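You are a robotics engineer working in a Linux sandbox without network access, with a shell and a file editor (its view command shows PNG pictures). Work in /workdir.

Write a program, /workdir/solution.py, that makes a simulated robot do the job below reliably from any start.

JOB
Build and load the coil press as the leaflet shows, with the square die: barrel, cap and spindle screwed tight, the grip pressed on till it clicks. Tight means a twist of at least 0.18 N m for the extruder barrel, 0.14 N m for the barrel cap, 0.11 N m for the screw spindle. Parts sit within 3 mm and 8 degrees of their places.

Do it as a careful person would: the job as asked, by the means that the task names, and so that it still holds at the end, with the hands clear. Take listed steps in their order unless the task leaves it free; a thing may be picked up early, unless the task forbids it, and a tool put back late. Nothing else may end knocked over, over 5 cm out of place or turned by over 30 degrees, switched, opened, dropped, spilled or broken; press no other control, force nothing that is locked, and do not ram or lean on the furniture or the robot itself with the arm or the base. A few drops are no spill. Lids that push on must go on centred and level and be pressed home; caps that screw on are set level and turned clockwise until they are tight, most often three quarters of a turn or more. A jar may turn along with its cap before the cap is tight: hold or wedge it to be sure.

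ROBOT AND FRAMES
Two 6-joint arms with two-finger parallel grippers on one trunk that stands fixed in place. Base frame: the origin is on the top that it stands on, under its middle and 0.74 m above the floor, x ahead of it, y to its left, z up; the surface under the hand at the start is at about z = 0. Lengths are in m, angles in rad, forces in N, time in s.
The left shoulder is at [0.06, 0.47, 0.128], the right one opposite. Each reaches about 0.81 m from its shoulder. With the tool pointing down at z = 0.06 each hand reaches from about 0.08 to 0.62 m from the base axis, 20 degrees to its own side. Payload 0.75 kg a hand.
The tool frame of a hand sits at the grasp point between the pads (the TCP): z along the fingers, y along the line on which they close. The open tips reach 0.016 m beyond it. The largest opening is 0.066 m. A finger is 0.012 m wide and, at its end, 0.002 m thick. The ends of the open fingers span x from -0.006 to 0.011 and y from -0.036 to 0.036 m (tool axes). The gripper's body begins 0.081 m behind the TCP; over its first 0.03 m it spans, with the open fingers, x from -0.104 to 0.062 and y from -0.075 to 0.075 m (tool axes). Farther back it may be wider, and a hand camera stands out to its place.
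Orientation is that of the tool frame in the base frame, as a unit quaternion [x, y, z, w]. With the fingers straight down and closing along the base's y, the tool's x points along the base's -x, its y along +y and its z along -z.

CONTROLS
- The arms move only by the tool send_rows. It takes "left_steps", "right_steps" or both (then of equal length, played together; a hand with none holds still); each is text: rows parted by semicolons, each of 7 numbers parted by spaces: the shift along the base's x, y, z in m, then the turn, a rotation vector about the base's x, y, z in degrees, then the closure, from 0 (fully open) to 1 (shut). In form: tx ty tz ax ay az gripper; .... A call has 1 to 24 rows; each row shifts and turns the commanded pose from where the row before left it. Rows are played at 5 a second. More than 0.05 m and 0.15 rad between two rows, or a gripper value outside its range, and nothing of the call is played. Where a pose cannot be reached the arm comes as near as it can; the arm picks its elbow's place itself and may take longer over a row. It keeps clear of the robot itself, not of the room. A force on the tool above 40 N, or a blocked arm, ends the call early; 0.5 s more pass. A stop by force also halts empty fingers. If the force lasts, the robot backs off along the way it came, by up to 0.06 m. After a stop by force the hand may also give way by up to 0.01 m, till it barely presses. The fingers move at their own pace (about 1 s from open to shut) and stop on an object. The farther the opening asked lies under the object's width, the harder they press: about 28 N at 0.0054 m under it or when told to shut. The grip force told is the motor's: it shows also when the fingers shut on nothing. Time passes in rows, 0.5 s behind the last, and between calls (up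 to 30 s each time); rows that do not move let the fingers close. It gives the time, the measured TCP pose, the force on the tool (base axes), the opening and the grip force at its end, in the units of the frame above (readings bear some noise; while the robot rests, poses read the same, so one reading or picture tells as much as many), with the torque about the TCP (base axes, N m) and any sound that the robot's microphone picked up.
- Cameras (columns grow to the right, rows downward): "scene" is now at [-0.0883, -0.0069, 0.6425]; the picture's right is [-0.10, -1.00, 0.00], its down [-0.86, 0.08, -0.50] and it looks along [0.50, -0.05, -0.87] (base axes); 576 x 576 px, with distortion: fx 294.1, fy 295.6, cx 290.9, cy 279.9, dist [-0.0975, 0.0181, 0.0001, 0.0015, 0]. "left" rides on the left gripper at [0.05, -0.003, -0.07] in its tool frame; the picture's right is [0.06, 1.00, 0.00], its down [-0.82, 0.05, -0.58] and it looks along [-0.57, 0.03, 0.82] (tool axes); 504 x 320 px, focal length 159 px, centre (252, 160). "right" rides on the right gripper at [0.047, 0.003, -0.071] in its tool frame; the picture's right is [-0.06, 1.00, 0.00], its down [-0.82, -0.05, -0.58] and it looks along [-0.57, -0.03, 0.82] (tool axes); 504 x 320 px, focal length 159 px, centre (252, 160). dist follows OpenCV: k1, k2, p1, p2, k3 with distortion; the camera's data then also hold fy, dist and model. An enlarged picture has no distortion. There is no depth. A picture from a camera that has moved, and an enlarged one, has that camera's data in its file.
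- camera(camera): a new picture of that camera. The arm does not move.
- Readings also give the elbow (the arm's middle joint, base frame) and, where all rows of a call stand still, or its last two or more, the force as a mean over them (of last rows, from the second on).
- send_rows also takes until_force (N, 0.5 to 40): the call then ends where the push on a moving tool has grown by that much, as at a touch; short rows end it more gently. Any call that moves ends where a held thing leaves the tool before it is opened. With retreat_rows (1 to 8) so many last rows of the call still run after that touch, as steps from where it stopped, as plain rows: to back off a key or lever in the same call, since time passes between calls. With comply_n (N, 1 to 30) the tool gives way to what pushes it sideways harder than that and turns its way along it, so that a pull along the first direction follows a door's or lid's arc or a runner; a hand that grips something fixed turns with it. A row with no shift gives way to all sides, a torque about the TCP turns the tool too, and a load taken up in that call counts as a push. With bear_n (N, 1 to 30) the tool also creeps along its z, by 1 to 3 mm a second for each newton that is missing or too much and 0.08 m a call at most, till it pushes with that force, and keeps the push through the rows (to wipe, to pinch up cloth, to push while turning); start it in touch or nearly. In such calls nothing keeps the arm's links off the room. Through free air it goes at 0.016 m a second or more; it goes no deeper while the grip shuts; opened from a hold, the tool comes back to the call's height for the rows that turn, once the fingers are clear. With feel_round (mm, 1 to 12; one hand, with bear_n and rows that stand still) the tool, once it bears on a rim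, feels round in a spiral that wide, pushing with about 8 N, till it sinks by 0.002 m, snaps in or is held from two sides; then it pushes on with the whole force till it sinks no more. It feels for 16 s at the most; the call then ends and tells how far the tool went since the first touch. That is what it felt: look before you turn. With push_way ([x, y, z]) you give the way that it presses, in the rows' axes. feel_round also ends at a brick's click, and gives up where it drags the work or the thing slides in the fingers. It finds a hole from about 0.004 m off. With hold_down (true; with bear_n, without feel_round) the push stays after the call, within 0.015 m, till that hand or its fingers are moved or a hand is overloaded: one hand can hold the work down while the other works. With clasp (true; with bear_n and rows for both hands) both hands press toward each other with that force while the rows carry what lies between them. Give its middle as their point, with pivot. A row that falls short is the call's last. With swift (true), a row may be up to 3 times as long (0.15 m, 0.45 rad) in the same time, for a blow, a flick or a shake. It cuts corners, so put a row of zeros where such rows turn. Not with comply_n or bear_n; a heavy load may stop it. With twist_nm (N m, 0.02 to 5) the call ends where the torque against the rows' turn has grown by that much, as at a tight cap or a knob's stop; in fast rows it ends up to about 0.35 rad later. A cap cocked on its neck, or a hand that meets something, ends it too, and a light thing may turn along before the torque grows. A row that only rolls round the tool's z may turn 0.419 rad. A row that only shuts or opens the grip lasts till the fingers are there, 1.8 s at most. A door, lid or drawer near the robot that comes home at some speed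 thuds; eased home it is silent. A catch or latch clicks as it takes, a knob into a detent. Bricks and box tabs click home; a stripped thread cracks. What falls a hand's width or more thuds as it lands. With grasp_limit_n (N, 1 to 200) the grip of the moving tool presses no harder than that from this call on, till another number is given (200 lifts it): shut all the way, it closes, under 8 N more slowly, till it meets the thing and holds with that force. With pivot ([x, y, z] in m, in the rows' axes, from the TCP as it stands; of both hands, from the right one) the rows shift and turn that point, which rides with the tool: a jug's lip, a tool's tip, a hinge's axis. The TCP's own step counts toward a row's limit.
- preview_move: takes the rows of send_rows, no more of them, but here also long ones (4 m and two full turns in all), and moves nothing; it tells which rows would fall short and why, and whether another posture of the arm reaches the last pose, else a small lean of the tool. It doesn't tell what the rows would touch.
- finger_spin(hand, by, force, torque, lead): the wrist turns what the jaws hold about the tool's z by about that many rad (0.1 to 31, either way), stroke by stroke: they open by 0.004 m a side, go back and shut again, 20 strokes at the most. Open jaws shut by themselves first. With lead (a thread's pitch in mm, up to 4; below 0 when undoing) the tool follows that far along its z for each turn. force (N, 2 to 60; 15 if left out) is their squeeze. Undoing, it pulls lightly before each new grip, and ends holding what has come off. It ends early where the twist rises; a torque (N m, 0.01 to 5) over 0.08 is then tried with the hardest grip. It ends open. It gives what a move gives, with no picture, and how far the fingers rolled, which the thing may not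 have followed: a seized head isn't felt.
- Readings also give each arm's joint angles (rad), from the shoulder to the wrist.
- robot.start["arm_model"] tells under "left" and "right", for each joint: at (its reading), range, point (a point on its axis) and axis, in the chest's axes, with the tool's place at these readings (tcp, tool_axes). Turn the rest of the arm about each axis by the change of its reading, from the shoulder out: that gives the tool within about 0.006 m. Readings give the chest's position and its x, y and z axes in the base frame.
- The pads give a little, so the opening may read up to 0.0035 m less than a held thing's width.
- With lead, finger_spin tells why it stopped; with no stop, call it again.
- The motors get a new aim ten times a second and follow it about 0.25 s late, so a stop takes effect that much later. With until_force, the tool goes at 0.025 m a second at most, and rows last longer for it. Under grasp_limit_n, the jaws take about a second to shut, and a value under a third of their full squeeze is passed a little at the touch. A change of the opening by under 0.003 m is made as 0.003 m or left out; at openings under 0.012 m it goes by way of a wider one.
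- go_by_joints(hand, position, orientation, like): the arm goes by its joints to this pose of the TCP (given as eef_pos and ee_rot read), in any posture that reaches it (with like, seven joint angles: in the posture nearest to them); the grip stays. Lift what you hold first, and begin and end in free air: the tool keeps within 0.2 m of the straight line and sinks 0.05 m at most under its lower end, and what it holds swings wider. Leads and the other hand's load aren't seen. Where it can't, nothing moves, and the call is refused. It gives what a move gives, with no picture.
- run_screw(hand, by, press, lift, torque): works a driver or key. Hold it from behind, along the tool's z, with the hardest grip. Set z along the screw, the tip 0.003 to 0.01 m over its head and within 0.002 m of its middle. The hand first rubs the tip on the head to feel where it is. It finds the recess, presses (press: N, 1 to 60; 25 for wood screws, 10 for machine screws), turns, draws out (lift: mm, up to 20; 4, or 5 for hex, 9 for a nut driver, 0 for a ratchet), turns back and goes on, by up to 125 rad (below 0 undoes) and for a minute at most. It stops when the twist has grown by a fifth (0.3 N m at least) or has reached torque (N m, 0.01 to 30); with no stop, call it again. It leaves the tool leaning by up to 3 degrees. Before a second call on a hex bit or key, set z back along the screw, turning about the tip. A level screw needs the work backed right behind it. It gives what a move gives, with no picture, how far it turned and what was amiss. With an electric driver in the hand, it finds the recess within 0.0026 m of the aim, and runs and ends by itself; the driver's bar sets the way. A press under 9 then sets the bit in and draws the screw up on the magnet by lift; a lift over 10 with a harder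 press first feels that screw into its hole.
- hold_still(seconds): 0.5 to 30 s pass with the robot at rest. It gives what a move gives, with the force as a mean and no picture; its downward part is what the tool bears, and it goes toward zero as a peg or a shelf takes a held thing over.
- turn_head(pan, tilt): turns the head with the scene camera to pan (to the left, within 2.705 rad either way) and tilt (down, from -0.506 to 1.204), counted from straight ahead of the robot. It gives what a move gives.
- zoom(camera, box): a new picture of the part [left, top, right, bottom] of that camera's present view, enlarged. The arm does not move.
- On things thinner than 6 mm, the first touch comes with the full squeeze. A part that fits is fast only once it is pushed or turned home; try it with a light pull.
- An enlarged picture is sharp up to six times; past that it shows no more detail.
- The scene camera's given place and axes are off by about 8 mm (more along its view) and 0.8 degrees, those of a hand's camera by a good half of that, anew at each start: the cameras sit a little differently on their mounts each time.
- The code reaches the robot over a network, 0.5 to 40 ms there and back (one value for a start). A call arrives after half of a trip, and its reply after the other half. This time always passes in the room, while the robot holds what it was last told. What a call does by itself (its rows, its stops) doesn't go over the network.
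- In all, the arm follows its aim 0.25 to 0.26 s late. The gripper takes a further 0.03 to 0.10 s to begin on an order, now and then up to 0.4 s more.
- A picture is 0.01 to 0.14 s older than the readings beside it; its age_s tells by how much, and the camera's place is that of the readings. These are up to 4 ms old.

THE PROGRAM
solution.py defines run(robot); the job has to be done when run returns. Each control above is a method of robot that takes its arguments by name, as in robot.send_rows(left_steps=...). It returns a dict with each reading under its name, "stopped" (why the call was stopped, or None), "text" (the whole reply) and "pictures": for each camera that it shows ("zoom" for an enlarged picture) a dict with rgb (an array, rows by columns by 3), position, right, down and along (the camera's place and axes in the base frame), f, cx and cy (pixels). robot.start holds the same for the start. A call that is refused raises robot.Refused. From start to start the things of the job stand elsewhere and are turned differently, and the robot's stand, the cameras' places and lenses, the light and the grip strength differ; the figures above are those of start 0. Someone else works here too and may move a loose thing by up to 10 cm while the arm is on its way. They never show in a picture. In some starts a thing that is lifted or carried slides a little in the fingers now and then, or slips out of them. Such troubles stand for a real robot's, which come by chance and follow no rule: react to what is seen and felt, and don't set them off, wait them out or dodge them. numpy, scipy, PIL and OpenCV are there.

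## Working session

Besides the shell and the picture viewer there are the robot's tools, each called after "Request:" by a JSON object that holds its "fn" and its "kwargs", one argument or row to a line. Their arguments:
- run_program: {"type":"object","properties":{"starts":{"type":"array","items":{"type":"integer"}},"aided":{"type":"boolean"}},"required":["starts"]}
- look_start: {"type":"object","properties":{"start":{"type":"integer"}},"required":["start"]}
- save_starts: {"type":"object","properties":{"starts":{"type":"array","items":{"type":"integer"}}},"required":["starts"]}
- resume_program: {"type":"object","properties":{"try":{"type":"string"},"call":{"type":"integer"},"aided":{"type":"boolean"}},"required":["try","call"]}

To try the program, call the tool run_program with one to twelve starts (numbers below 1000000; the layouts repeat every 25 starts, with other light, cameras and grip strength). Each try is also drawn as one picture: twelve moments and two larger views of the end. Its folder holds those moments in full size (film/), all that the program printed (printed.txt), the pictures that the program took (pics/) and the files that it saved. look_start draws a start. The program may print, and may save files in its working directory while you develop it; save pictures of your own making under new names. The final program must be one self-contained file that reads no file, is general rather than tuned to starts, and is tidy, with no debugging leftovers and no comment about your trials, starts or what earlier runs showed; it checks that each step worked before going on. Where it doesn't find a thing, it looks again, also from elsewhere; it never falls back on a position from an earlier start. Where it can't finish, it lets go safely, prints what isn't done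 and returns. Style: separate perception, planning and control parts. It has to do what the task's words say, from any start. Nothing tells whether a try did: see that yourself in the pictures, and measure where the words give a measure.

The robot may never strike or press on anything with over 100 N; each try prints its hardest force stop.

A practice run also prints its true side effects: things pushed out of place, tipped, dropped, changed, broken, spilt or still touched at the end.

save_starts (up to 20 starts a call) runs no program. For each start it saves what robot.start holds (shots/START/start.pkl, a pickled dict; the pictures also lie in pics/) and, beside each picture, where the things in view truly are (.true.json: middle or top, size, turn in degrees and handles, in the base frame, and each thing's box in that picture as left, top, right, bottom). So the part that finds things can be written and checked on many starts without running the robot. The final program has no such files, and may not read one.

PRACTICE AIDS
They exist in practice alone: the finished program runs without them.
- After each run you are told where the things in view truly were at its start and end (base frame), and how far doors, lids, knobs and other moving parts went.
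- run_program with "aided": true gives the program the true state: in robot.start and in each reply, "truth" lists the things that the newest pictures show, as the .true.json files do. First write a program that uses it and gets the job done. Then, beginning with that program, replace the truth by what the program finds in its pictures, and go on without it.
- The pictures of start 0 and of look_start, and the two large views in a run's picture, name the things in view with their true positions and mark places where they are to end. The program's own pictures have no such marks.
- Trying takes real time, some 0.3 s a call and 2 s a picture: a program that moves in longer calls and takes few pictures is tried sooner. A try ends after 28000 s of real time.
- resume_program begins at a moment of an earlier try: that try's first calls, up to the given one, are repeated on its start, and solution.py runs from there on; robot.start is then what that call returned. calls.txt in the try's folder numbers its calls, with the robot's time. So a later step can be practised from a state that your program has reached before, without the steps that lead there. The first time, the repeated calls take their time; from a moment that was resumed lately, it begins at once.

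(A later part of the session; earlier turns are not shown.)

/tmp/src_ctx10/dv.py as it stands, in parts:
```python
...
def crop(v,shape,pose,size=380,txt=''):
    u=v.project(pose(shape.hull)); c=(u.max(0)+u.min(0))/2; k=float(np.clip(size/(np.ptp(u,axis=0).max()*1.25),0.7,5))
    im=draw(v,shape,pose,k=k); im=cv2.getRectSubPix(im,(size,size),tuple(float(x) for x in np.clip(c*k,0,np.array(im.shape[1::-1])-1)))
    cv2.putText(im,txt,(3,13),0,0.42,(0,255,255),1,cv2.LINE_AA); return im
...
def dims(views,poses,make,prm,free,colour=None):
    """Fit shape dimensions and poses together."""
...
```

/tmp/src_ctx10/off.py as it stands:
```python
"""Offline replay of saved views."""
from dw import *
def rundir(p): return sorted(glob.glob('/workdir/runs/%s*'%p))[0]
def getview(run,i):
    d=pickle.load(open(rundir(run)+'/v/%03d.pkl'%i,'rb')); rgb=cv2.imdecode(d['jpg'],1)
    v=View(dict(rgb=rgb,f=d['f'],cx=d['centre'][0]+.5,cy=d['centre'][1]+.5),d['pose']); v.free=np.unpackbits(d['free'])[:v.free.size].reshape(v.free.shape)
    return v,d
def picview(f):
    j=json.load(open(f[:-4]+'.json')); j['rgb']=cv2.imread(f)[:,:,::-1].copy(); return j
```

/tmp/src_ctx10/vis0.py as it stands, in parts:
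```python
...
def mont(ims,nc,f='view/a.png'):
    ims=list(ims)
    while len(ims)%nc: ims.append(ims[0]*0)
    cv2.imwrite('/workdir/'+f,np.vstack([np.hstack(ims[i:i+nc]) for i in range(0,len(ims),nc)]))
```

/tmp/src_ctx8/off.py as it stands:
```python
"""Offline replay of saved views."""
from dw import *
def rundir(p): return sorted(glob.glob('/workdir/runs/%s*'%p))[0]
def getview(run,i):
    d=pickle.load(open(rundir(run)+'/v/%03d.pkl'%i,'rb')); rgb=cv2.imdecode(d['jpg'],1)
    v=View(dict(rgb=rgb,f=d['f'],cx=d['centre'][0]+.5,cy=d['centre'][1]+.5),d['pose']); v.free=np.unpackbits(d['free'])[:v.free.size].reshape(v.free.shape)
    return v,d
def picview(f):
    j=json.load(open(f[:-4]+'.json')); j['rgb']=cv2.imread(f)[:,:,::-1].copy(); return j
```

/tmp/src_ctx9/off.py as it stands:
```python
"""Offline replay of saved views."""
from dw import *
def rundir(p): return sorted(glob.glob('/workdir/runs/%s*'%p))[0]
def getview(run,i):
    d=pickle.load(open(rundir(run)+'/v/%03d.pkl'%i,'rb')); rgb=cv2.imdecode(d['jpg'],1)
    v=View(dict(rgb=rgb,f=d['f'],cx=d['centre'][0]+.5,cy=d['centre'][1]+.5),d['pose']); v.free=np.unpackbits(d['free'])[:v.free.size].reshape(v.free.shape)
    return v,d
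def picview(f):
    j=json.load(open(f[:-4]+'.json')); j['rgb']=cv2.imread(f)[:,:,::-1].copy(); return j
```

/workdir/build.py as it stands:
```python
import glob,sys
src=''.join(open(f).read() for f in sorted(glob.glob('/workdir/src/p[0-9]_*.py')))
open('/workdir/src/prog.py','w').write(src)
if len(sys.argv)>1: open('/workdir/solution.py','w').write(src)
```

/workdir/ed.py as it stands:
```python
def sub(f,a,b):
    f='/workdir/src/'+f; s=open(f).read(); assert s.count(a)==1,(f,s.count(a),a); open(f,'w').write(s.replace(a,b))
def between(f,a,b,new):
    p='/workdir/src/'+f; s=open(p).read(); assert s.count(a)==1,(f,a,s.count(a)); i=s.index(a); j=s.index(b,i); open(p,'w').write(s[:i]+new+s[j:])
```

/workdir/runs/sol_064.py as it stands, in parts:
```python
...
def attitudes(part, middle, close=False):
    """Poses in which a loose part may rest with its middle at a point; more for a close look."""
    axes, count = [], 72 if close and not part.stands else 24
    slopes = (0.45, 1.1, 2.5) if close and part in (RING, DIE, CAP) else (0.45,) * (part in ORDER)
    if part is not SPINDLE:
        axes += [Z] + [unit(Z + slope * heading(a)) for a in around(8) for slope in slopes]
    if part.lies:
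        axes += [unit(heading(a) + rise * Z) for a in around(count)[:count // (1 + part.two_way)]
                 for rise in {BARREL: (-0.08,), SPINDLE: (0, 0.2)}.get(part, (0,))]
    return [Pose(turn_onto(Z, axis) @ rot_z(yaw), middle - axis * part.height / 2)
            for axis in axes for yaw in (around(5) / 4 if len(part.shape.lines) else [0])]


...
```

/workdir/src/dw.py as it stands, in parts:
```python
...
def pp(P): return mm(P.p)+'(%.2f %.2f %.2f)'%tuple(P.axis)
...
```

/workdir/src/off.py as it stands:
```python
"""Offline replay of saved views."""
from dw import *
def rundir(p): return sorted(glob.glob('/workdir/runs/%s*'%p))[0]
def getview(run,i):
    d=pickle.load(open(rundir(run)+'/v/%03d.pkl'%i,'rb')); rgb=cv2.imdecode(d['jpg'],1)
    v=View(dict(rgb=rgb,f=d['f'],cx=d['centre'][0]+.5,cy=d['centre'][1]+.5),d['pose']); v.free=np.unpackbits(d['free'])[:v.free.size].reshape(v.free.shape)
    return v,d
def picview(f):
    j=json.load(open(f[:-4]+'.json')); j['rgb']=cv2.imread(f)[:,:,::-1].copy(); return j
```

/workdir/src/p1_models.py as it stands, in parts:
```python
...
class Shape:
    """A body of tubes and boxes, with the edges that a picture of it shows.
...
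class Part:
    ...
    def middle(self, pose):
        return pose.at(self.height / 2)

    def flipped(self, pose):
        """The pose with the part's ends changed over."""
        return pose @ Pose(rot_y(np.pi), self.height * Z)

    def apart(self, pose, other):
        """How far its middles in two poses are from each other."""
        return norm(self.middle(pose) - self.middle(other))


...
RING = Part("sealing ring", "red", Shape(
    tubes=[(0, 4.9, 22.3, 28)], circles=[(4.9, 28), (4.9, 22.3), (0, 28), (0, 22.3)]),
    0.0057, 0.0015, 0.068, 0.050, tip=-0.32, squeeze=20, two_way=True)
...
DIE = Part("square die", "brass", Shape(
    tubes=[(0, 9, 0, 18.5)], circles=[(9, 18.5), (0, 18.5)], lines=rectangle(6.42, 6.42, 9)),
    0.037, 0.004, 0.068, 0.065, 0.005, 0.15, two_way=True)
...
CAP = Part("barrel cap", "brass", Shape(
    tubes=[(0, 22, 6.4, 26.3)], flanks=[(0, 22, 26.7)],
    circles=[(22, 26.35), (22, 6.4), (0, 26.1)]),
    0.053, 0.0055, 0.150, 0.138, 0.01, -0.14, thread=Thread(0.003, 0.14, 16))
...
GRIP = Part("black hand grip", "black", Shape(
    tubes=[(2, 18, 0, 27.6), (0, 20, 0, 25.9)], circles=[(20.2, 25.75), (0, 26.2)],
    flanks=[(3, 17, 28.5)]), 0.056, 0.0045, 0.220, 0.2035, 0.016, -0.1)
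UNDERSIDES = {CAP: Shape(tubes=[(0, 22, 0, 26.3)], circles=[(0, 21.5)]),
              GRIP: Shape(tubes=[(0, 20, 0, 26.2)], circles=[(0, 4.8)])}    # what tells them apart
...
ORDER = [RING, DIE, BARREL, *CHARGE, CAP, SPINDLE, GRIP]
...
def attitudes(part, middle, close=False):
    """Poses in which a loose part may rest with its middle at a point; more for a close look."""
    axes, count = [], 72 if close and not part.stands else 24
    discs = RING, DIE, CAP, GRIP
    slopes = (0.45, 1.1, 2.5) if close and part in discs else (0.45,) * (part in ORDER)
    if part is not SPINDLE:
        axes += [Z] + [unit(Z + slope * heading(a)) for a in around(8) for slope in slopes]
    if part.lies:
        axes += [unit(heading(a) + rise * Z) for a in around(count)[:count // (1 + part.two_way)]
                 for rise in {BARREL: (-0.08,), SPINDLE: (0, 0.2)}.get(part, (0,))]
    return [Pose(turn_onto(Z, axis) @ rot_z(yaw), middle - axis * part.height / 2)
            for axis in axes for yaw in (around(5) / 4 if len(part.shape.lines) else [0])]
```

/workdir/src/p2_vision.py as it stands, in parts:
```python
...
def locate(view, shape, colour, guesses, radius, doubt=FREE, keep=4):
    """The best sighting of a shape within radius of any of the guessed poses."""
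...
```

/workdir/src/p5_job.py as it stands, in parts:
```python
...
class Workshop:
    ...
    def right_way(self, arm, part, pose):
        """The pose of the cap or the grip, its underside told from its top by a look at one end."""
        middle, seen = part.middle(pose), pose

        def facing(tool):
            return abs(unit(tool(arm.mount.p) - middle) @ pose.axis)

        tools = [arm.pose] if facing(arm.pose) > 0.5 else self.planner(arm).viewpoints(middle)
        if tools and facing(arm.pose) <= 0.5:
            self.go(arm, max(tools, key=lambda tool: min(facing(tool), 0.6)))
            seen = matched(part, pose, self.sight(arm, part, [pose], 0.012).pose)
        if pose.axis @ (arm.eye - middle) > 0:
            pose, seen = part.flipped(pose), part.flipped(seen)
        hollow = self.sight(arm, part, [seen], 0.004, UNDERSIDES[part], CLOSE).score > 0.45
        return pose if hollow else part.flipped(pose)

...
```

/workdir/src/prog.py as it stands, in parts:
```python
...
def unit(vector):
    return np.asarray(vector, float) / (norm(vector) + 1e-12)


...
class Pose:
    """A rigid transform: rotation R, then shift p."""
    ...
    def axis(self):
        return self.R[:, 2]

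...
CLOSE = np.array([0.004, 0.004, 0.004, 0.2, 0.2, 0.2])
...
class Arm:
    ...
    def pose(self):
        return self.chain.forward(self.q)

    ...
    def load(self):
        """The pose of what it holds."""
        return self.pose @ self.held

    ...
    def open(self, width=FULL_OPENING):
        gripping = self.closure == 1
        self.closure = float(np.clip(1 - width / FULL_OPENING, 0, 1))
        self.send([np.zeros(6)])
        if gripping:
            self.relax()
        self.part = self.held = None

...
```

```bash
cd /workdir && cat > exp/s16.py <<'E'
import sys; sys.path.insert(0,'/workdir/src')
from off import *
def under(v,part,pose):
    mid=part.middle(pose)
    if pose.axis@(v.pose.p-mid)>0: pose=part.flipped(pose)
    return locate(v,UNDERSIDES[part],None,[pose],0.004,CLOSE), abs(unit(v.pose.p-mid)@pose.axis)
for rd in sorted(sum((glob.glob('/workdir/runs/%s*'%a) for a in sys.argv[1:]),[])):
    run=os.path.basename(rd)
    for f in sorted(glob.glob(rd+'/v/*.pkl')):
        i=int(f[-7:-4]); d=pickle.load(open(f,'rb')); part=d['part']
        if part not in UNDERSIDES or d['radius'] not in (0.03,0.02) or d['shape'].screen is not None: continue
        v,d=getview(run,i); mid=part.middle(d['guesses'][0]); o=d['result']; t=time.process_time()
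        r=locate(v,part.shape,part.colour,attitudes(part,mid,True),0.03,d['doubt'] if d['doubt'] is not None else FREE)
        u,fa=under(v,part,r.pose)
        diff=part.apart(r.pose,o.pose)>0.002 or abs(r.score-o.score)>0.03
        print(run[-3:],i,part.name[-4:],'e%.2f s%.2f'%(o.edges,o.score),('' if not diff else pp(o.pose)+' NEW e%.2f s%.2f '%(r.edges,r.score)+pp(r.pose)),'facing %.2f under %.2f'%(fa,u.score),'%.1fs'%(time.process_time()-t),flush=True)
E
OMP_NUM_THREADS=1 python exp/s16.py 065 063 060
```

```text
244 92  cap e0.82 s0.86  facing 0.98 under 0.15 0.5s
244 97  cap e0.86 s0.88  facing 0.98 under 0.26 0.4s
244 143 grip e0.69 s0.66 [517.1 224.5 21.6](-0.18 0.12 0.98) NEW e0.67 s0.60 [524.4 216.9 26.7](-0.55 0.51 0.66) facing 0.92 under 0.08 0.4s
301 73  cap e0.79 s0.80  facing 0.92 under 0.22 0.5s
301 77  cap e0.82 s0.84  facing 0.95 under 0.27 0.4s
301 79  cap e0.81 s0.85  facing 0.95 under 0.19 0.5s
301 83  cap e0.83 s0.85  facing 0.95 under 0.26 0.4s
301 111 grip e0.76 s0.74  facing 0.90 under 0.05 0.4s
301 116 grip e0.62 s0.57  facing 0.93 under 0.26 0.4s
324 72  cap e0.85 s0.82  facing 0.91 under 0.26 0.5s
324 100 grip e0.77 s0.72  facing 0.95 under 0.16 0.4s
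324 104 grip e0.69 s0.69  facing 0.95 under 0.14 0.4s
324 107 grip e0.67 s0.63  facing 0.86 under 0.18 0.4s
326 75  cap e0.76 s0.75  facing 0.91 under 0.38 0.4s
326 79  cap e0.77 s0.79  facing 0.94 under 0.19 0.5s
326 109 grip e0.63 s0.61 [490.7 233.5 22.3](-0.08 0.03 1.00) NEW e0.70 s0.66 [491.7 233.2 21.4](-0.12 0.04 0.99) facing 0.98 under 0.34 0.5s
326 114 grip e0.67 s0.63  facing 0.99 under 0.12 0.2s
335 81  cap e0.80 s0.81  facing 0.91 under 0.26 0.5s
335 115 grip e0.72 s0.68  facing 0.97 under 0.17 0.3s
337 70  cap e0.78 s0.79  facing 0.94 under 0.21 0.3s
337 74  cap e0.89 s0.86  facing 0.99 under 0.29 0.3s
337 104 grip e0.74 s0.69  facing 0.85 under 0.16 0.3s
337 108 grip e0.65 s0.63  facing 1.00 under 0.32 0.3s
342 88  cap e0.85 s0.87  facing 0.90 under 0.31 0.4s
342 94  cap e0.85 s0.87  facing 0.99 under 0.24 0.3s
342 126 grip e0.73 s0.69 [627.8 199.5 15.7](-0.01 -0.00 1.00) NEW e0.73 s0.64 [627.8 199.5 15.7](-0.01 -0.00 1.00) facing 0.92 under 0.25 0.3s
342 130 grip e0.57 s0.54  facing 0.98 under 0.23 0.3s
356 73  cap e0.82 s0.83  facing 0.96 under 0.19 0.5s
356 77  cap e0.84 s0.85  facing 0.98 under 0.15 0.4s
356 107 grip e0.79 s0.74  facing 0.96 under 0.07 0.3s
356 109 grip e0.79 s0.73  facing 0.96 under 0.08 0.3s
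356 113 grip e0.61 s0.54  facing 0.98 under 0.07 0.3s
365 82  cap e0.80 s0.81  facing 0.94 under 0.20 0.3s
365 111 grip e0.78 s0.57 [569.7 280.4 12.6](-0.02 0.30 0.95) NEW e0.78 s0.65 [569.7 280.5 12.5](-0.02 0.30 0.95) facing 0.86 under 0.09 0.5s
309 76  cap e0.83 s0.85  facing 0.90 under 0.26 0.3s
309 80  cap e0.83 s0.85 [431.2 14.7 12.0](-0.03 -0.04 1.00) NEW e0.83 s0.75 [431.2 14.6 12.0](-0.03 -0.03 1.00) facing 0.98 under 0.15 0.5s
309 108 grip e0.66 s0.68  facing 0.97 under 0.19 0.4s
309 109 grip e0.72 s0.70 [592.7 235.6 14.9](0.00 0.01 1.00) NEW e0.74 s0.74 [592.9 236.1 14.5](-0.01 -0.01 1.00) facing 0.97 under 0.18 0.4s
309 113 grip e0.61 s0.57 [435.5 10.1 28.3](-0.03 -0.07 1.00) NEW e0.49 s0.41 [435.5 10.0 20.4](-0.04 0.47 0.88) facing 0.76 under 0.11 0.4s
309 114 grip e0.64 s0.61 [437.7 13.1 29.7](-0.16 -0.26 0.95) NEW e0.62 s0.57 [435.8 8.1 27.9](-0.07 0.13 0.99) facing 0.95 under 0.11 0.4s
309 115 grip e0.40 s0.30  facing 0.96 under 0.07 0.3s
309 118 grip e0.44 s0.24 [421.5 24.6 38.5](0.31 0.32 0.89) NEW e0.43 s0.29 [424.3 12.6 51.6](0.74 0.67 0.01) facing 0.73 under 0.34 0.2s
309 119 grip e0.42 s0.26 [418.7 12.5 36.1](-0.04 0.49 0.87) NEW e0.43 s0.28 [420.4 3.2 59.0](0.75 0.66 0.03) facing 0.71 under 0.35 0.3s
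309 120 grip e0.30 s0.24 [424.8 30.5 18.2](0.02 0.51 0.86) NEW e0.37 s0.26 [425.7 21.5 44.1](0.54 0.84 -0.03) facing 0.86 under 0.50 0.3s
309 121 grip e0.75 s0.73  facing 0.90 under 0.19 0.3s
309 125 grip e0.83 s0.80  facing 0.72 under 0.11 0.3s
339 74  cap e0.76 s0.77  facing 0.87 under 0.32 0.3s
339 78  cap e0.86 s0.87  facing 0.93 under 0.20 0.3s
339 110 grip e0.67 s0.64  facing 0.99 under 0.09 0.2s
339 111 grip e0.67 s0.65  facing 0.97 under 0.08 0.2s
339 112 grip e0.75 s0.72  facing 0.90 under 0.10 0.2s
339 116 grip e0.81 s0.70  facing 0.69 under 0.07 0.3s
358 67  cap e0.85 s0.83  facing 0.86 under 0.35 0.3s
358 91 grip e0.73 s0.68  facing 0.98 under 0.28 0.2s
400 77  cap e0.84 s0.85  facing 0.89 under 0.28 0.3s
400 109 grip e0.79 s0.73  facing 0.90 under 0.04 0.3s
400 114 grip e0.63 s0.61  facing 0.98 under 0.23 0.3s
400 115 grip e0.66 s0.62  facing 0.98 under 0.21 0.2s
400 116 grip e0.39 s0.38  facing 0.80 under 0.20 0.3s
403 85  cap e0.90 s0.90  facing 0.99 under 0.13 0.3s
403 89  cap e0.88 s0.85  facing 0.73 under 0.46 0.3s
403 134 grip e0.66 s0.66  facing 0.89 under 0.06 0.3s
403 135 grip e0.71 s0.68 [532.8 202.0 22.5](-0.14 0.16 0.98) NEW e0.66 s0.64 [533.0 202.6 22.7](-0.16 0.13 0.98) facing 0.98 under 0.06 0.2s
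403 140 grip e0.53 s0.49  facing 0.87 under 0.47 0.2s
403 141 grip e0.66 s0.64  facing 0.99 under 0.33 0.2s
403 142 grip e0.45 s0.42  facing 0.85 under 0.39 0.2s
407 105  cap e0.88 s0.89  facing 0.98 under 0.20 0.3s
407 133 grip e0.90 s0.85  facing 0.94 under 0.08 0.2s
407 139 grip e0.66 s0.58  facing 0.99 under 0.09 0.2s
407 140 grip e0.69 s0.63  facing 0.99 under 0.12 0.2s
407 141 grip e0.53 s0.46  facing 0.98 under 0.11 0.2s
411 90  cap e0.80 s0.84  facing 0.91 under 0.28 0.3s
411 94  cap e0.86 s0.87  facing 0.77 under 0.32 0.3s
411 123 grip e0.64 s0.62 [587.2 271.1 18.7](-0.61 0.09 0.79) NEW e0.60 s0.60 [592.6 273.5 22.3](-0.81 -0.01 0.59) facing 0.89 under 0.07 0.2s
411 124 grip e0.65 s0.62 [579.7 268.7 16.4](-0.00 0.29 0.96) NEW e0.64 s0.64 [593.1 273.0 23.5](-0.84 0.01 0.55) facing 0.88 under 0.06 0.2s
411 125 grip e0.63 s0.59 [583.7 268.4 11.2](-0.01 0.28 0.96) NEW e0.59 s0.61 [593.0 273.1 23.2](-0.83 0.01 0.55) facing 0.88 under 0.06 0.2s
411 128 grip e0.45 s0.36 [627.2 275.3 24.6](0.10 0.10 0.99) NEW e0.37 s0.28 [621.8 277.6 23.2](0.10 -0.25 0.96) facing 0.74 under 0.21 0.2s
411 129 grip e0.45 s0.31 [627.6 272.2 29.1](0.01 0.19 0.98) NEW e0.37 s0.30 [614.1 273.3 34.0](0.19 0.16 0.97) facing 0.53 under 0.29 0.3s
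411 130 grip e0.51 s0.38 [621.7 278.8 22.3](-0.01 -0.29 0.96) NEW e0.32 s0.28 [617.1 276.3 30.4](0.24 -0.01 0.97) facing 0.56 under 0.05 0.2s
411 131 grip e0.67 s0.66  facing 0.99 under 0.06 0.2s
411 132 grip e0.72 s0.71  facing 0.99 under 0.05 0.2s
411 136 grip e0.76 s0.69  facing 0.77 under 0.29 0.2s
416 80  cap e0.89 s0.88  facing 0.98 under 0.15 0.3s
416 84  cap e0.87 s0.89  facing 0.99 under 0.25 0.3s
416 86  cap e0.87 s0.89  facing 0.99 under 0.26 0.3s
416 116 grip e0.86 s0.80 [644.1 183.0 12.6](0.34 -0.00 0.94) NEW e0.87 s0.75 [644.0 183.0 12.7](0.34 -0.01 0.94) facing 0.76 under 0.12 0.3s
416 121 grip e0.57 s0.54  facing 0.96 under 0.26 0.3s
416 122 grip e0.66 s0.64  facing 0.98 under 0.18 0.2s
416 123 grip e0.44 s0.39 [412.0 1.4 18.8](0.18 0.26 0.95) NEW e0.54 s0.54 [413.7 7.4 21.6](-0.03 -0.27 0.96) facing 0.99 under 0.28 0.2s
418 69  cap e0.88 s0.86  facing 0.75 under 0.31 0.3s
418 96 grip e0.82 s0.82 [454.1 258.0 14.1](-0.02 0.40 0.92) NEW e0.82 s0.79 [454.1 258.0 14.1](-0.02 0.40 0.92) facing 0.93 under 0.11 0.2s
418 102 grip e0.75 s0.68  facing 0.73 under 0.06 0.2s
420 67  cap e0.84 s0.87  facing 0.89 under 0.21 0.3s
420 71  cap e0.84 s0.82  facing 0.90 under 0.28 0.3s
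420 101 grip e0.77 s0.75  facing 0.88 under 0.13 0.2s
420 105 grip e0.69 s0.66  facing 0.94 under 0.09 0.2s
420 106 grip e0.69 s0.66  facing 0.99 under 0.08 0.2s
420 107 grip e0.55 s0.51  facing 0.98 under 0.09 0.2s
421 72  cap e0.85 s0.88  facing 0.90 under 0.30 0.3s
421 76  cap e0.87 s0.89  facing 0.98 under 0.22 0.3s
421 104 grip e0.66 s0.64  facing 0.96 under 0.02 0.3s
421 105 grip e0.69 s0.66  facing 0.95 under 0.04 0.2s
421 106 grip e0.81 s0.80  facing 0.85 under 0.04 0.3s
421 110 grip e0.55 s0.54 [415.2 -8.5 27.2](-0.04 -0.41 0.91) NEW e0.58 s0.57 [413.9 -16.6 25.2](0.05 0.11 0.99) facing 0.97 under 0.18 0.2s
421 111 grip e0.60 s0.59  facing 0.97 under 0.22 0.2s
421 112 grip e0.45 s0.37  facing 0.82 under 0.20 0.2s
422 66  cap e0.83 s0.85  facing 0.90 under 0.21 0.3s
422 70  cap e0.87 s0.88  facing 0.99 under 0.13 0.3s
422 98 grip e0.65 s0.65  facing 0.94 under 0.07 0.2s
422 99 grip e0.74 s0.72  facing 0.98 under 0.10 0.2s
422 102 grip e0.68 s0.52 [669.2 208.4 1.3](0.01 0.00 1.00) NEW e0.61 s0.52 [668.3 208.5 16.1](0.91 -0.09 0.40) facing 0.58 under 0.11 0.2s
422 103 grip e0.66 s0.51  facing 0.59 under 0.17 0.2s
422 104 grip e0.38 s0.34 [678.2 209.8 4.0](0.23 -0.27 0.94) NEW e0.61 s0.52 [667.8 208.6 16.3](0.91 -0.09 0.40) facing 0.58 under 0.06 0.2s
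422 108 grip e0.49 s0.46 [419.5 9.7 28.7](0.23 -0.16 0.96) NEW e0.43 s0.38 [419.8 7.5 29.8](0.23 -0.07 0.97) facing 0.97 under 0.08 0.2s
422 109 grip e0.57 s0.54  facing 0.98 under 0.06 0.2s
422 110 grip e0.38 s0.29  facing 0.94 under 0.09 0.2s
425 14 grip e0.49 s0.44  facing 0.82 under 0.36 0.2s
425 15 grip e0.68 s0.67  facing 0.96 under 0.37 0.2s
425 16 grip e0.41 s0.42  facing 0.71 under 0.36 0.2s
425 19 grip e0.65 s0.63  facing 0.98 under 0.40 0.2s
425 20 grip e0.73 s0.69  facing 0.97 under 0.36 0.2s
425 21  cap e0.83 s0.85  facing 0.96 under 0.19 0.3s
425 22  cap e0.81 s0.82  facing 0.95 under 0.22 0.3s
426 14 grip e0.72 s0.72  facing 0.91 under 0.22 0.3s
426 19 grip e0.83 s0.72  facing 0.27 under 0.96 0.3s
426 24 grip e0.68 s0.68 [518.1 231.5 42.3](-0.00 0.00 -1.00) NEW e0.68 s0.69 [526.1 223.5 30.2](-0.54 0.54 0.64) facing 0.91 under 0.97 0.3s
426 25 grip e0.67 s0.64  facing 0.94 under 0.98 0.3s
426 26 grip e0.69 s0.69 [518.3 230.1 41.9](-0.01 -0.01 -1.00) NEW e0.67 s0.67 [525.4 225.5 28.0](-0.50 0.33 0.80) facing 0.95 under 0.99 0.3s
426 27  cap e0.81 s0.81  facing 0.91 under 0.29 0.3s
426 32  cap e0.36 s0.32  facing 0.26 under 0.39 0.3s
426 33  cap e0.32 s0.25 [437.7 86.1 29.3](-1.00 0.03 0.05) NEW e0.40 s0.36 [442.6 94.2 26.7](-0.85 -0.52 -0.02) facing 0.28 under 0.44 0.3s
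426 34  cap e0.34 s0.26 [443.7 90.3 10.8](-0.55 -0.83 -0.06) NEW e0.35 s0.30 [430.6 66.7 4.6](0.54 0.84 0.01) facing 0.08 under 0.45 0.3s
426 35  cap e0.37 s0.26  facing 0.34 under 0.45 0.3s
426 36  cap e0.34 s0.26 [412.2 79.4 55.8](0.95 0.32 -0.03) NEW e0.40 s0.28 [420.0 75.0 55.2](0.64 0.77 -0.03) facing 0.35 under 0.44 0.3s
426 37  cap e0.26 s0.23 [435.2 71.5 20.8](0.02 0.93 0.38) NEW e0.34 s0.22 [449.3 89.4 29.0](-0.73 -0.69 -0.04) facing 0.32 under 0.40 0.3s
```

```bash
cd /workdir && cat > /tmp/e.py <<'E'
from ed import *
sub('p1_models.py','''    discs = RING, DIE, CAP, GRIP
    slopes = (0.45, 1.1, 2.5) if close and part in discs else (0.45,) * (part in ORDER)
''','''    slopes = (0.45, 1.1, 2.5) if close and part in (RING, DIE, CAP) else (0.45,) * (part in ORDER)
''')
sub('p5_job.py','CLOSE).score > 0.45\n','CLOSE).score > 0.65\n')
E
PYTHONPATH=. python /tmp/e.py; python build.py; cat > exp/s17.py <<'E'
import sys; sys.path.insert(0,'/workdir/src')
from off import *
ims=[]; V=[];P=[]
def mk(o): return Shape(tubes=[(0,22,o.r,26.3),(o.d,22,6.4,26.3)],flanks=[(0,22,26.7)],circles=[(22,26.35),(22,6.4),(0,o.R),(0,o.r),(o.d,o.h),(o.d,o.r)])
prm=dict(r=21.5,d=12,R=26.1,h=6.4); sh=mk(type('o',(),prm))
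mid=np.array([.432,.091,.023])
for i in range(32,38):
    v,d=getview('065_start426',i)
    g=CAP.flipped(Pose(p=mid-.011*Z))
    r=locate(v,sh,'brass',[g],0.03); r0=locate(v,CAP.shape,'brass',attitudes(CAP,mid,True),0.03)
    near=r0.pose if r0.pose.axis[2]<0 else CAP.flipped(r0.pose)
    print(i,pp(r.pose),'e%.2f s%.2f'%(r.edges,r.score),'plain',pp(r0.pose),'e%.2f s%.2f'%(r0.edges,r0.score),'under %.2f %.2f'%tuple(locate(v,UNDERSIDES[CAP],None,[q],.004,CLOSE).score for q in (r.pose,near)))
    ims+= [crop(v,sh,r.pose,300),crop(v,CAP.shape,r0.pose,300)]
    if r.edges>.5: V.append(v);P.append(r.pose)
print(dims(V,P,mk,prm,['r','d','h'])[0])
mont(ims,4)
E
OMP_NUM_THREADS=1 python exp/s17.py
```

```text
32 [437.8 91.1 34.4](0.01 -0.01 -1.00) e0.77 s0.67 plain [438.1 91.0 11.2](0.01 -0.00 1.00) e0.70 s0.52 under 0.91 0.91
33 [437.8 91.2 34.2](0.01 -0.01 -1.00) e0.78 s0.69 plain [438.5 91.5 11.4](-0.07 -0.03 1.00) e0.56 s0.46 under 0.91 0.92
34 [437.8 91.3 34.2](0.01 -0.01 -1.00) e0.78 s0.64 plain [438.1 90.9 11.0](0.01 0.01 1.00) e0.72 s0.47 under 0.93 0.93
35 [437.5 91.5 34.6](0.01 0.00 -1.00) e0.79 s0.70 plain [442.2 89.0 15.6](-0.48 0.08 0.88) e0.53 s0.41 under 0.96 0.59
36 [437.5 91.5 34.5](0.01 -0.00 -1.00) e0.79 s0.70 plain [441.4 91.3 3.3](-0.26 0.00 0.97) e0.58 s0.44 under 0.96 0.93
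37 [437.4 91.4 34.6](0.01 -0.00 -1.00) e0.79 s0.68 plain [443.3 89.7 16.5](-0.54 0.04 0.84) e0.59 s0.41 under 0.96 0.57
{'r': 21.67, 'd': 11.56, 'h': 6.3}
```

View /workdir/view/a.png

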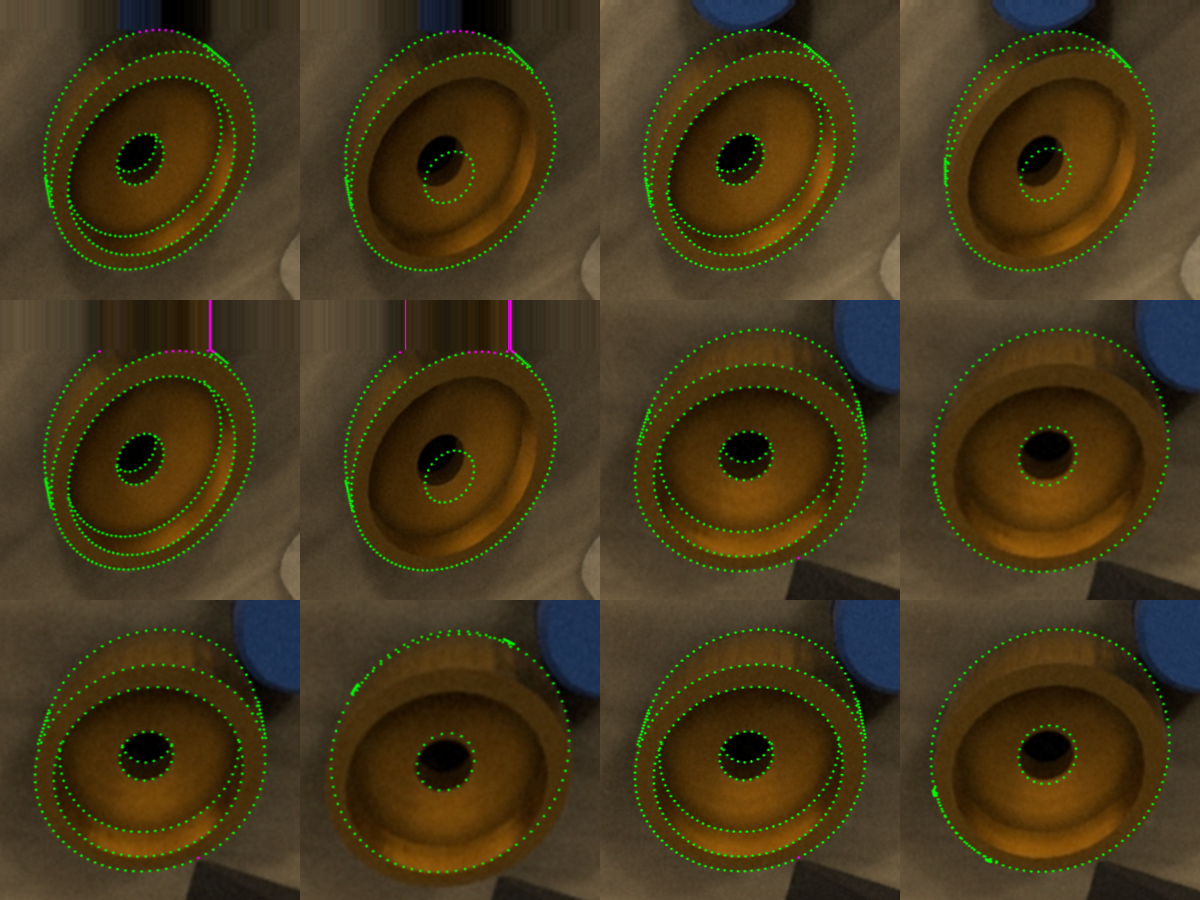

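```bash
cd /workdir && cat > /tmp/e.py <<'E'
from ed import *
sub('p1_models.py','circles=[(22, 26.35), (22, 6.4), (0, 26.1)]),','circles=[(22, 26.35), (22, 6.4), (0, 26.1), (0, 21.7)]),')
sub('p1_models.py','circles=[(0, 21.5)]),','circles=[(0, 21.7)]),')
sub('p1_models.py','''    if part.lies:
        axes +=''','''    if part is CAP:     # upside down, it looks quite different
        axes += [-axis for axis in axes if axis[2] > 0.8]
    if part.lies:
        axes +=''')
E
PYTHONPATH=. python /tmp/e.py; python build.py; OMP_NUM_THREADS=1 python exp/s16.py 065 063 060 | grep "NEW\|^426"; sed -i 's/Shape(tubes=\[(0,22,o.r/Shape(tubes=[(0,22,o.r/' exp/s17.py; python exp/s17.py
```

```text
244 143 grip e0.69 s0.66 [517.1 224.5 21.6](-0.18 0.12 0.98) NEW e0.69 s0.58 [517.1 224.4 21.6](-0.18 0.12 0.98) facing 0.98 under 0.05 0.2s
326 109 grip e0.63 s0.61 [490.7 233.5 22.3](-0.08 0.03 1.00) NEW e0.70 s0.66 [491.7 233.2 21.4](-0.12 0.04 0.99) facing 0.98 under 0.34 0.2s
342 126 grip e0.73 s0.69 [627.8 199.5 15.7](-0.01 -0.00 1.00) NEW e0.73 s0.64 [627.8 199.5 15.7](-0.01 -0.00 1.00) facing 0.92 under 0.25 0.2s
365 111 grip e0.78 s0.57 [569.7 280.4 12.6](-0.02 0.30 0.95) NEW e0.78 s0.65 [569.7 280.4 12.6](-0.02 0.30 0.95) facing 0.86 under 0.08 0.2s
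309 80  cap e0.83 s0.85 [431.2 14.7 12.0](-0.03 -0.04 1.00) NEW e0.83 s0.75 [431.2 14.6 12.0](-0.03 -0.03 1.00) facing 0.98 under 0.14 0.3s
309 109 grip e0.72 s0.70 [592.7 235.6 14.9](0.00 0.01 1.00) NEW e0.74 s0.74 [592.9 236.1 14.5](-0.01 -0.01 1.00) facing 0.97 under 0.18 0.2s
309 114 grip e0.64 s0.61 [437.7 13.1 29.7](-0.16 -0.26 0.95) NEW e0.62 s0.57 [435.8 8.1 27.9](-0.07 0.13 0.99) facing 0.95 under 0.11 0.2s
309 118 grip e0.44 s0.24 [421.5 24.6 38.5](0.31 0.32 0.89) NEW e0.43 s0.29 [424.3 12.6 51.6](0.74 0.67 0.01) facing 0.73 under 0.34 0.2s
309 119 grip e0.42 s0.26 [418.7 12.5 36.1](-0.04 0.49 0.87) NEW e0.43 s0.28 [420.4 3.2 59.0](0.75 0.66 0.03) facing 0.71 under 0.35 0.2s
309 120 grip e0.30 s0.24 [424.8 30.5 18.2](0.02 0.51 0.86) NEW e0.41 s0.28 [436.6 36.3 48.0](-0.59 -0.81 -0.02) facing 0.82 under 0.42 0.2s
403 135 grip e0.71 s0.68 [532.8 202.0 22.5](-0.14 0.16 0.98) NEW e0.66 s0.64 [533.0 202.6 22.7](-0.16 0.13 0.98) facing 0.98 under 0.06 0.2s
411 128 grip e0.45 s0.36 [627.2 275.3 24.6](0.10 0.10 0.99) NEW e0.37 s0.28 [621.8 277.6 23.2](0.10 -0.25 0.96) facing 0.74 under 0.21 0.2s
411 129 grip e0.45 s0.31 [627.6 272.2 29.1](0.01 0.19 0.98) NEW e0.37 s0.30 [614.1 273.3 34.0](0.19 0.16 0.97) facing 0.53 under 0.29 0.2s
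411 130 grip e0.51 s0.38 [621.7 278.8 22.3](-0.01 -0.29 0.96) NEW e0.32 s0.28 [617.1 276.3 30.4](0.24 -0.01 0.97) facing 0.56 under 0.05 0.2s
416 116 grip e0.86 s0.80 [644.1 183.0 12.6](0.34 -0.00 0.94) NEW e0.87 s0.75 [644.0 183.0 12.7](0.34 -0.01 0.94) facing 0.76 under 0.12 0.2s
416 123 grip e0.44 s0.39 [412.0 1.4 18.8](0.18 0.26 0.95) NEW e0.54 s0.54 [413.7 7.4 21.6](-0.03 -0.27 0.96) facing 0.99 under 0.28 0.2s
418 96 grip e0.82 s0.82 [454.1 258.0 14.1](-0.02 0.40 0.92) NEW e0.82 s0.79 [454.1 258.0 14.1](-0.02 0.40 0.92) facing 0.93 under 0.11 0.2s
422 102 grip e0.68 s0.52 [669.2 208.4 1.3](0.01 0.00 1.00) NEW e0.36 s0.34 [669.7 210.4 3.3](-0.29 -0.20 0.93) facing 0.77 under 0.11 0.2s
422 108 grip e0.49 s0.46 [419.5 9.7 28.7](0.23 -0.16 0.96) NEW e0.43 s0.38 [419.8 7.5 29.8](0.23 -0.07 0.97) facing 0.97 under 0.08 0.2s
426 14 grip e0.72 s0.72  facing 0.91 under 0.22 0.2s
426 19 grip e0.83 s0.72  facing 0.27 under 0.96 0.2s
426 24 grip e0.68 s0.68 [518.1 231.5 42.3](-0.00 0.00 -1.00) NEW e0.69 s0.69 [517.4 232.3 24.3](-0.00 0.00 1.00) facing 0.91 under 0.97 0.3s
426 25 grip e0.67 s0.64  facing 0.94 under 0.98 0.3s
426 26 grip e0.69 s0.69 [518.3 230.1 41.9](-0.01 -0.01 -1.00) NEW e0.67 s0.67 [525.4 225.5 28.0](-0.50 0.33 0.80) facing 0.95 under 0.99 0.3s
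426 27  cap e0.81 s0.81  facing 0.91 under 0.29 0.3s
426 32  cap e0.36 s0.32  facing 0.30 under 0.40 0.4s
426 33  cap e0.32 s0.25 [437.7 86.1 29.3](-1.00 0.03 0.05) NEW e0.40 s0.36 [442.6 94.2 26.7](-0.85 -0.52 -0.02) facing 0.28 under 0.39 0.3s
426 34  cap e0.34 s0.26 [443.7 90.3 10.8](-0.55 -0.83 -0.06) NEW e0.32 s0.26 [430.8 70.4 -0.7](0.69 0.72 0.00) facing 0.17 under 0.42 0.3s
426 35  cap e0.37 s0.26  facing 0.35 under 0.46 0.3s
426 36  cap e0.34 s0.26 [412.2 79.4 55.8](0.95 0.32 -0.03) NEW e0.32 s0.23 [431.5 89.9 51.4](-0.25 -0.27 -0.93) facing 0.72 under 0.58 0.4s
426 37  cap e0.26 s0.23 [435.2 71.5 20.8](0.02 0.93 0.38) NEW e0.28 s0.23 [432.1 69.6 16.0](0.51 0.86 -0.02) facing 0.23 under 0.40 0.3s
32 [437.8 91.1 34.4](0.01 -0.01 -1.00) e0.77 s0.67 plain [438.0 91.0 34.0](0.00 -0.00 -1.00) e0.83 s0.61 under 0.91 0.91
33 [437.8 91.2 34.2](0.01 -0.01 -1.00) e0.78 s0.69 plain [438.1 91.1 33.7](0.00 -0.00 -1.00) e0.82 s0.68 under 0.91 0.91
34 [437.8 91.3 34.2](0.01 -0.01 -1.00) e0.78 s0.64 plain [438.0 91.2 33.8](0.00 -0.01 -1.00) e0.83 s0.62 under 0.93 0.93
35 [437.5 91.5 34.6](0.01 0.00 -1.00) e0.79 s0.70 plain [437.8 91.5 34.1](0.00 0.00 -1.00) e0.84 s0.65 under 0.96 0.96
36 [437.5 91.5 34.5](0.01 -0.00 -1.00) e0.79 s0.70 plain [437.7 91.5 34.0](-0.00 0.00 -1.00) e0.85 s0.71 under 0.96 0.96
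37 [437.4 91.4 34.6](0.01 -0.00 -1.00) e0.79 s0.68 plain [437.6 91.4 34.1](0.00 -0.00 -1.00) e0.83 s0.66 under 0.96 0.96
{'r': 21.67, 'd': 11.56, 'h': 6.3}
```

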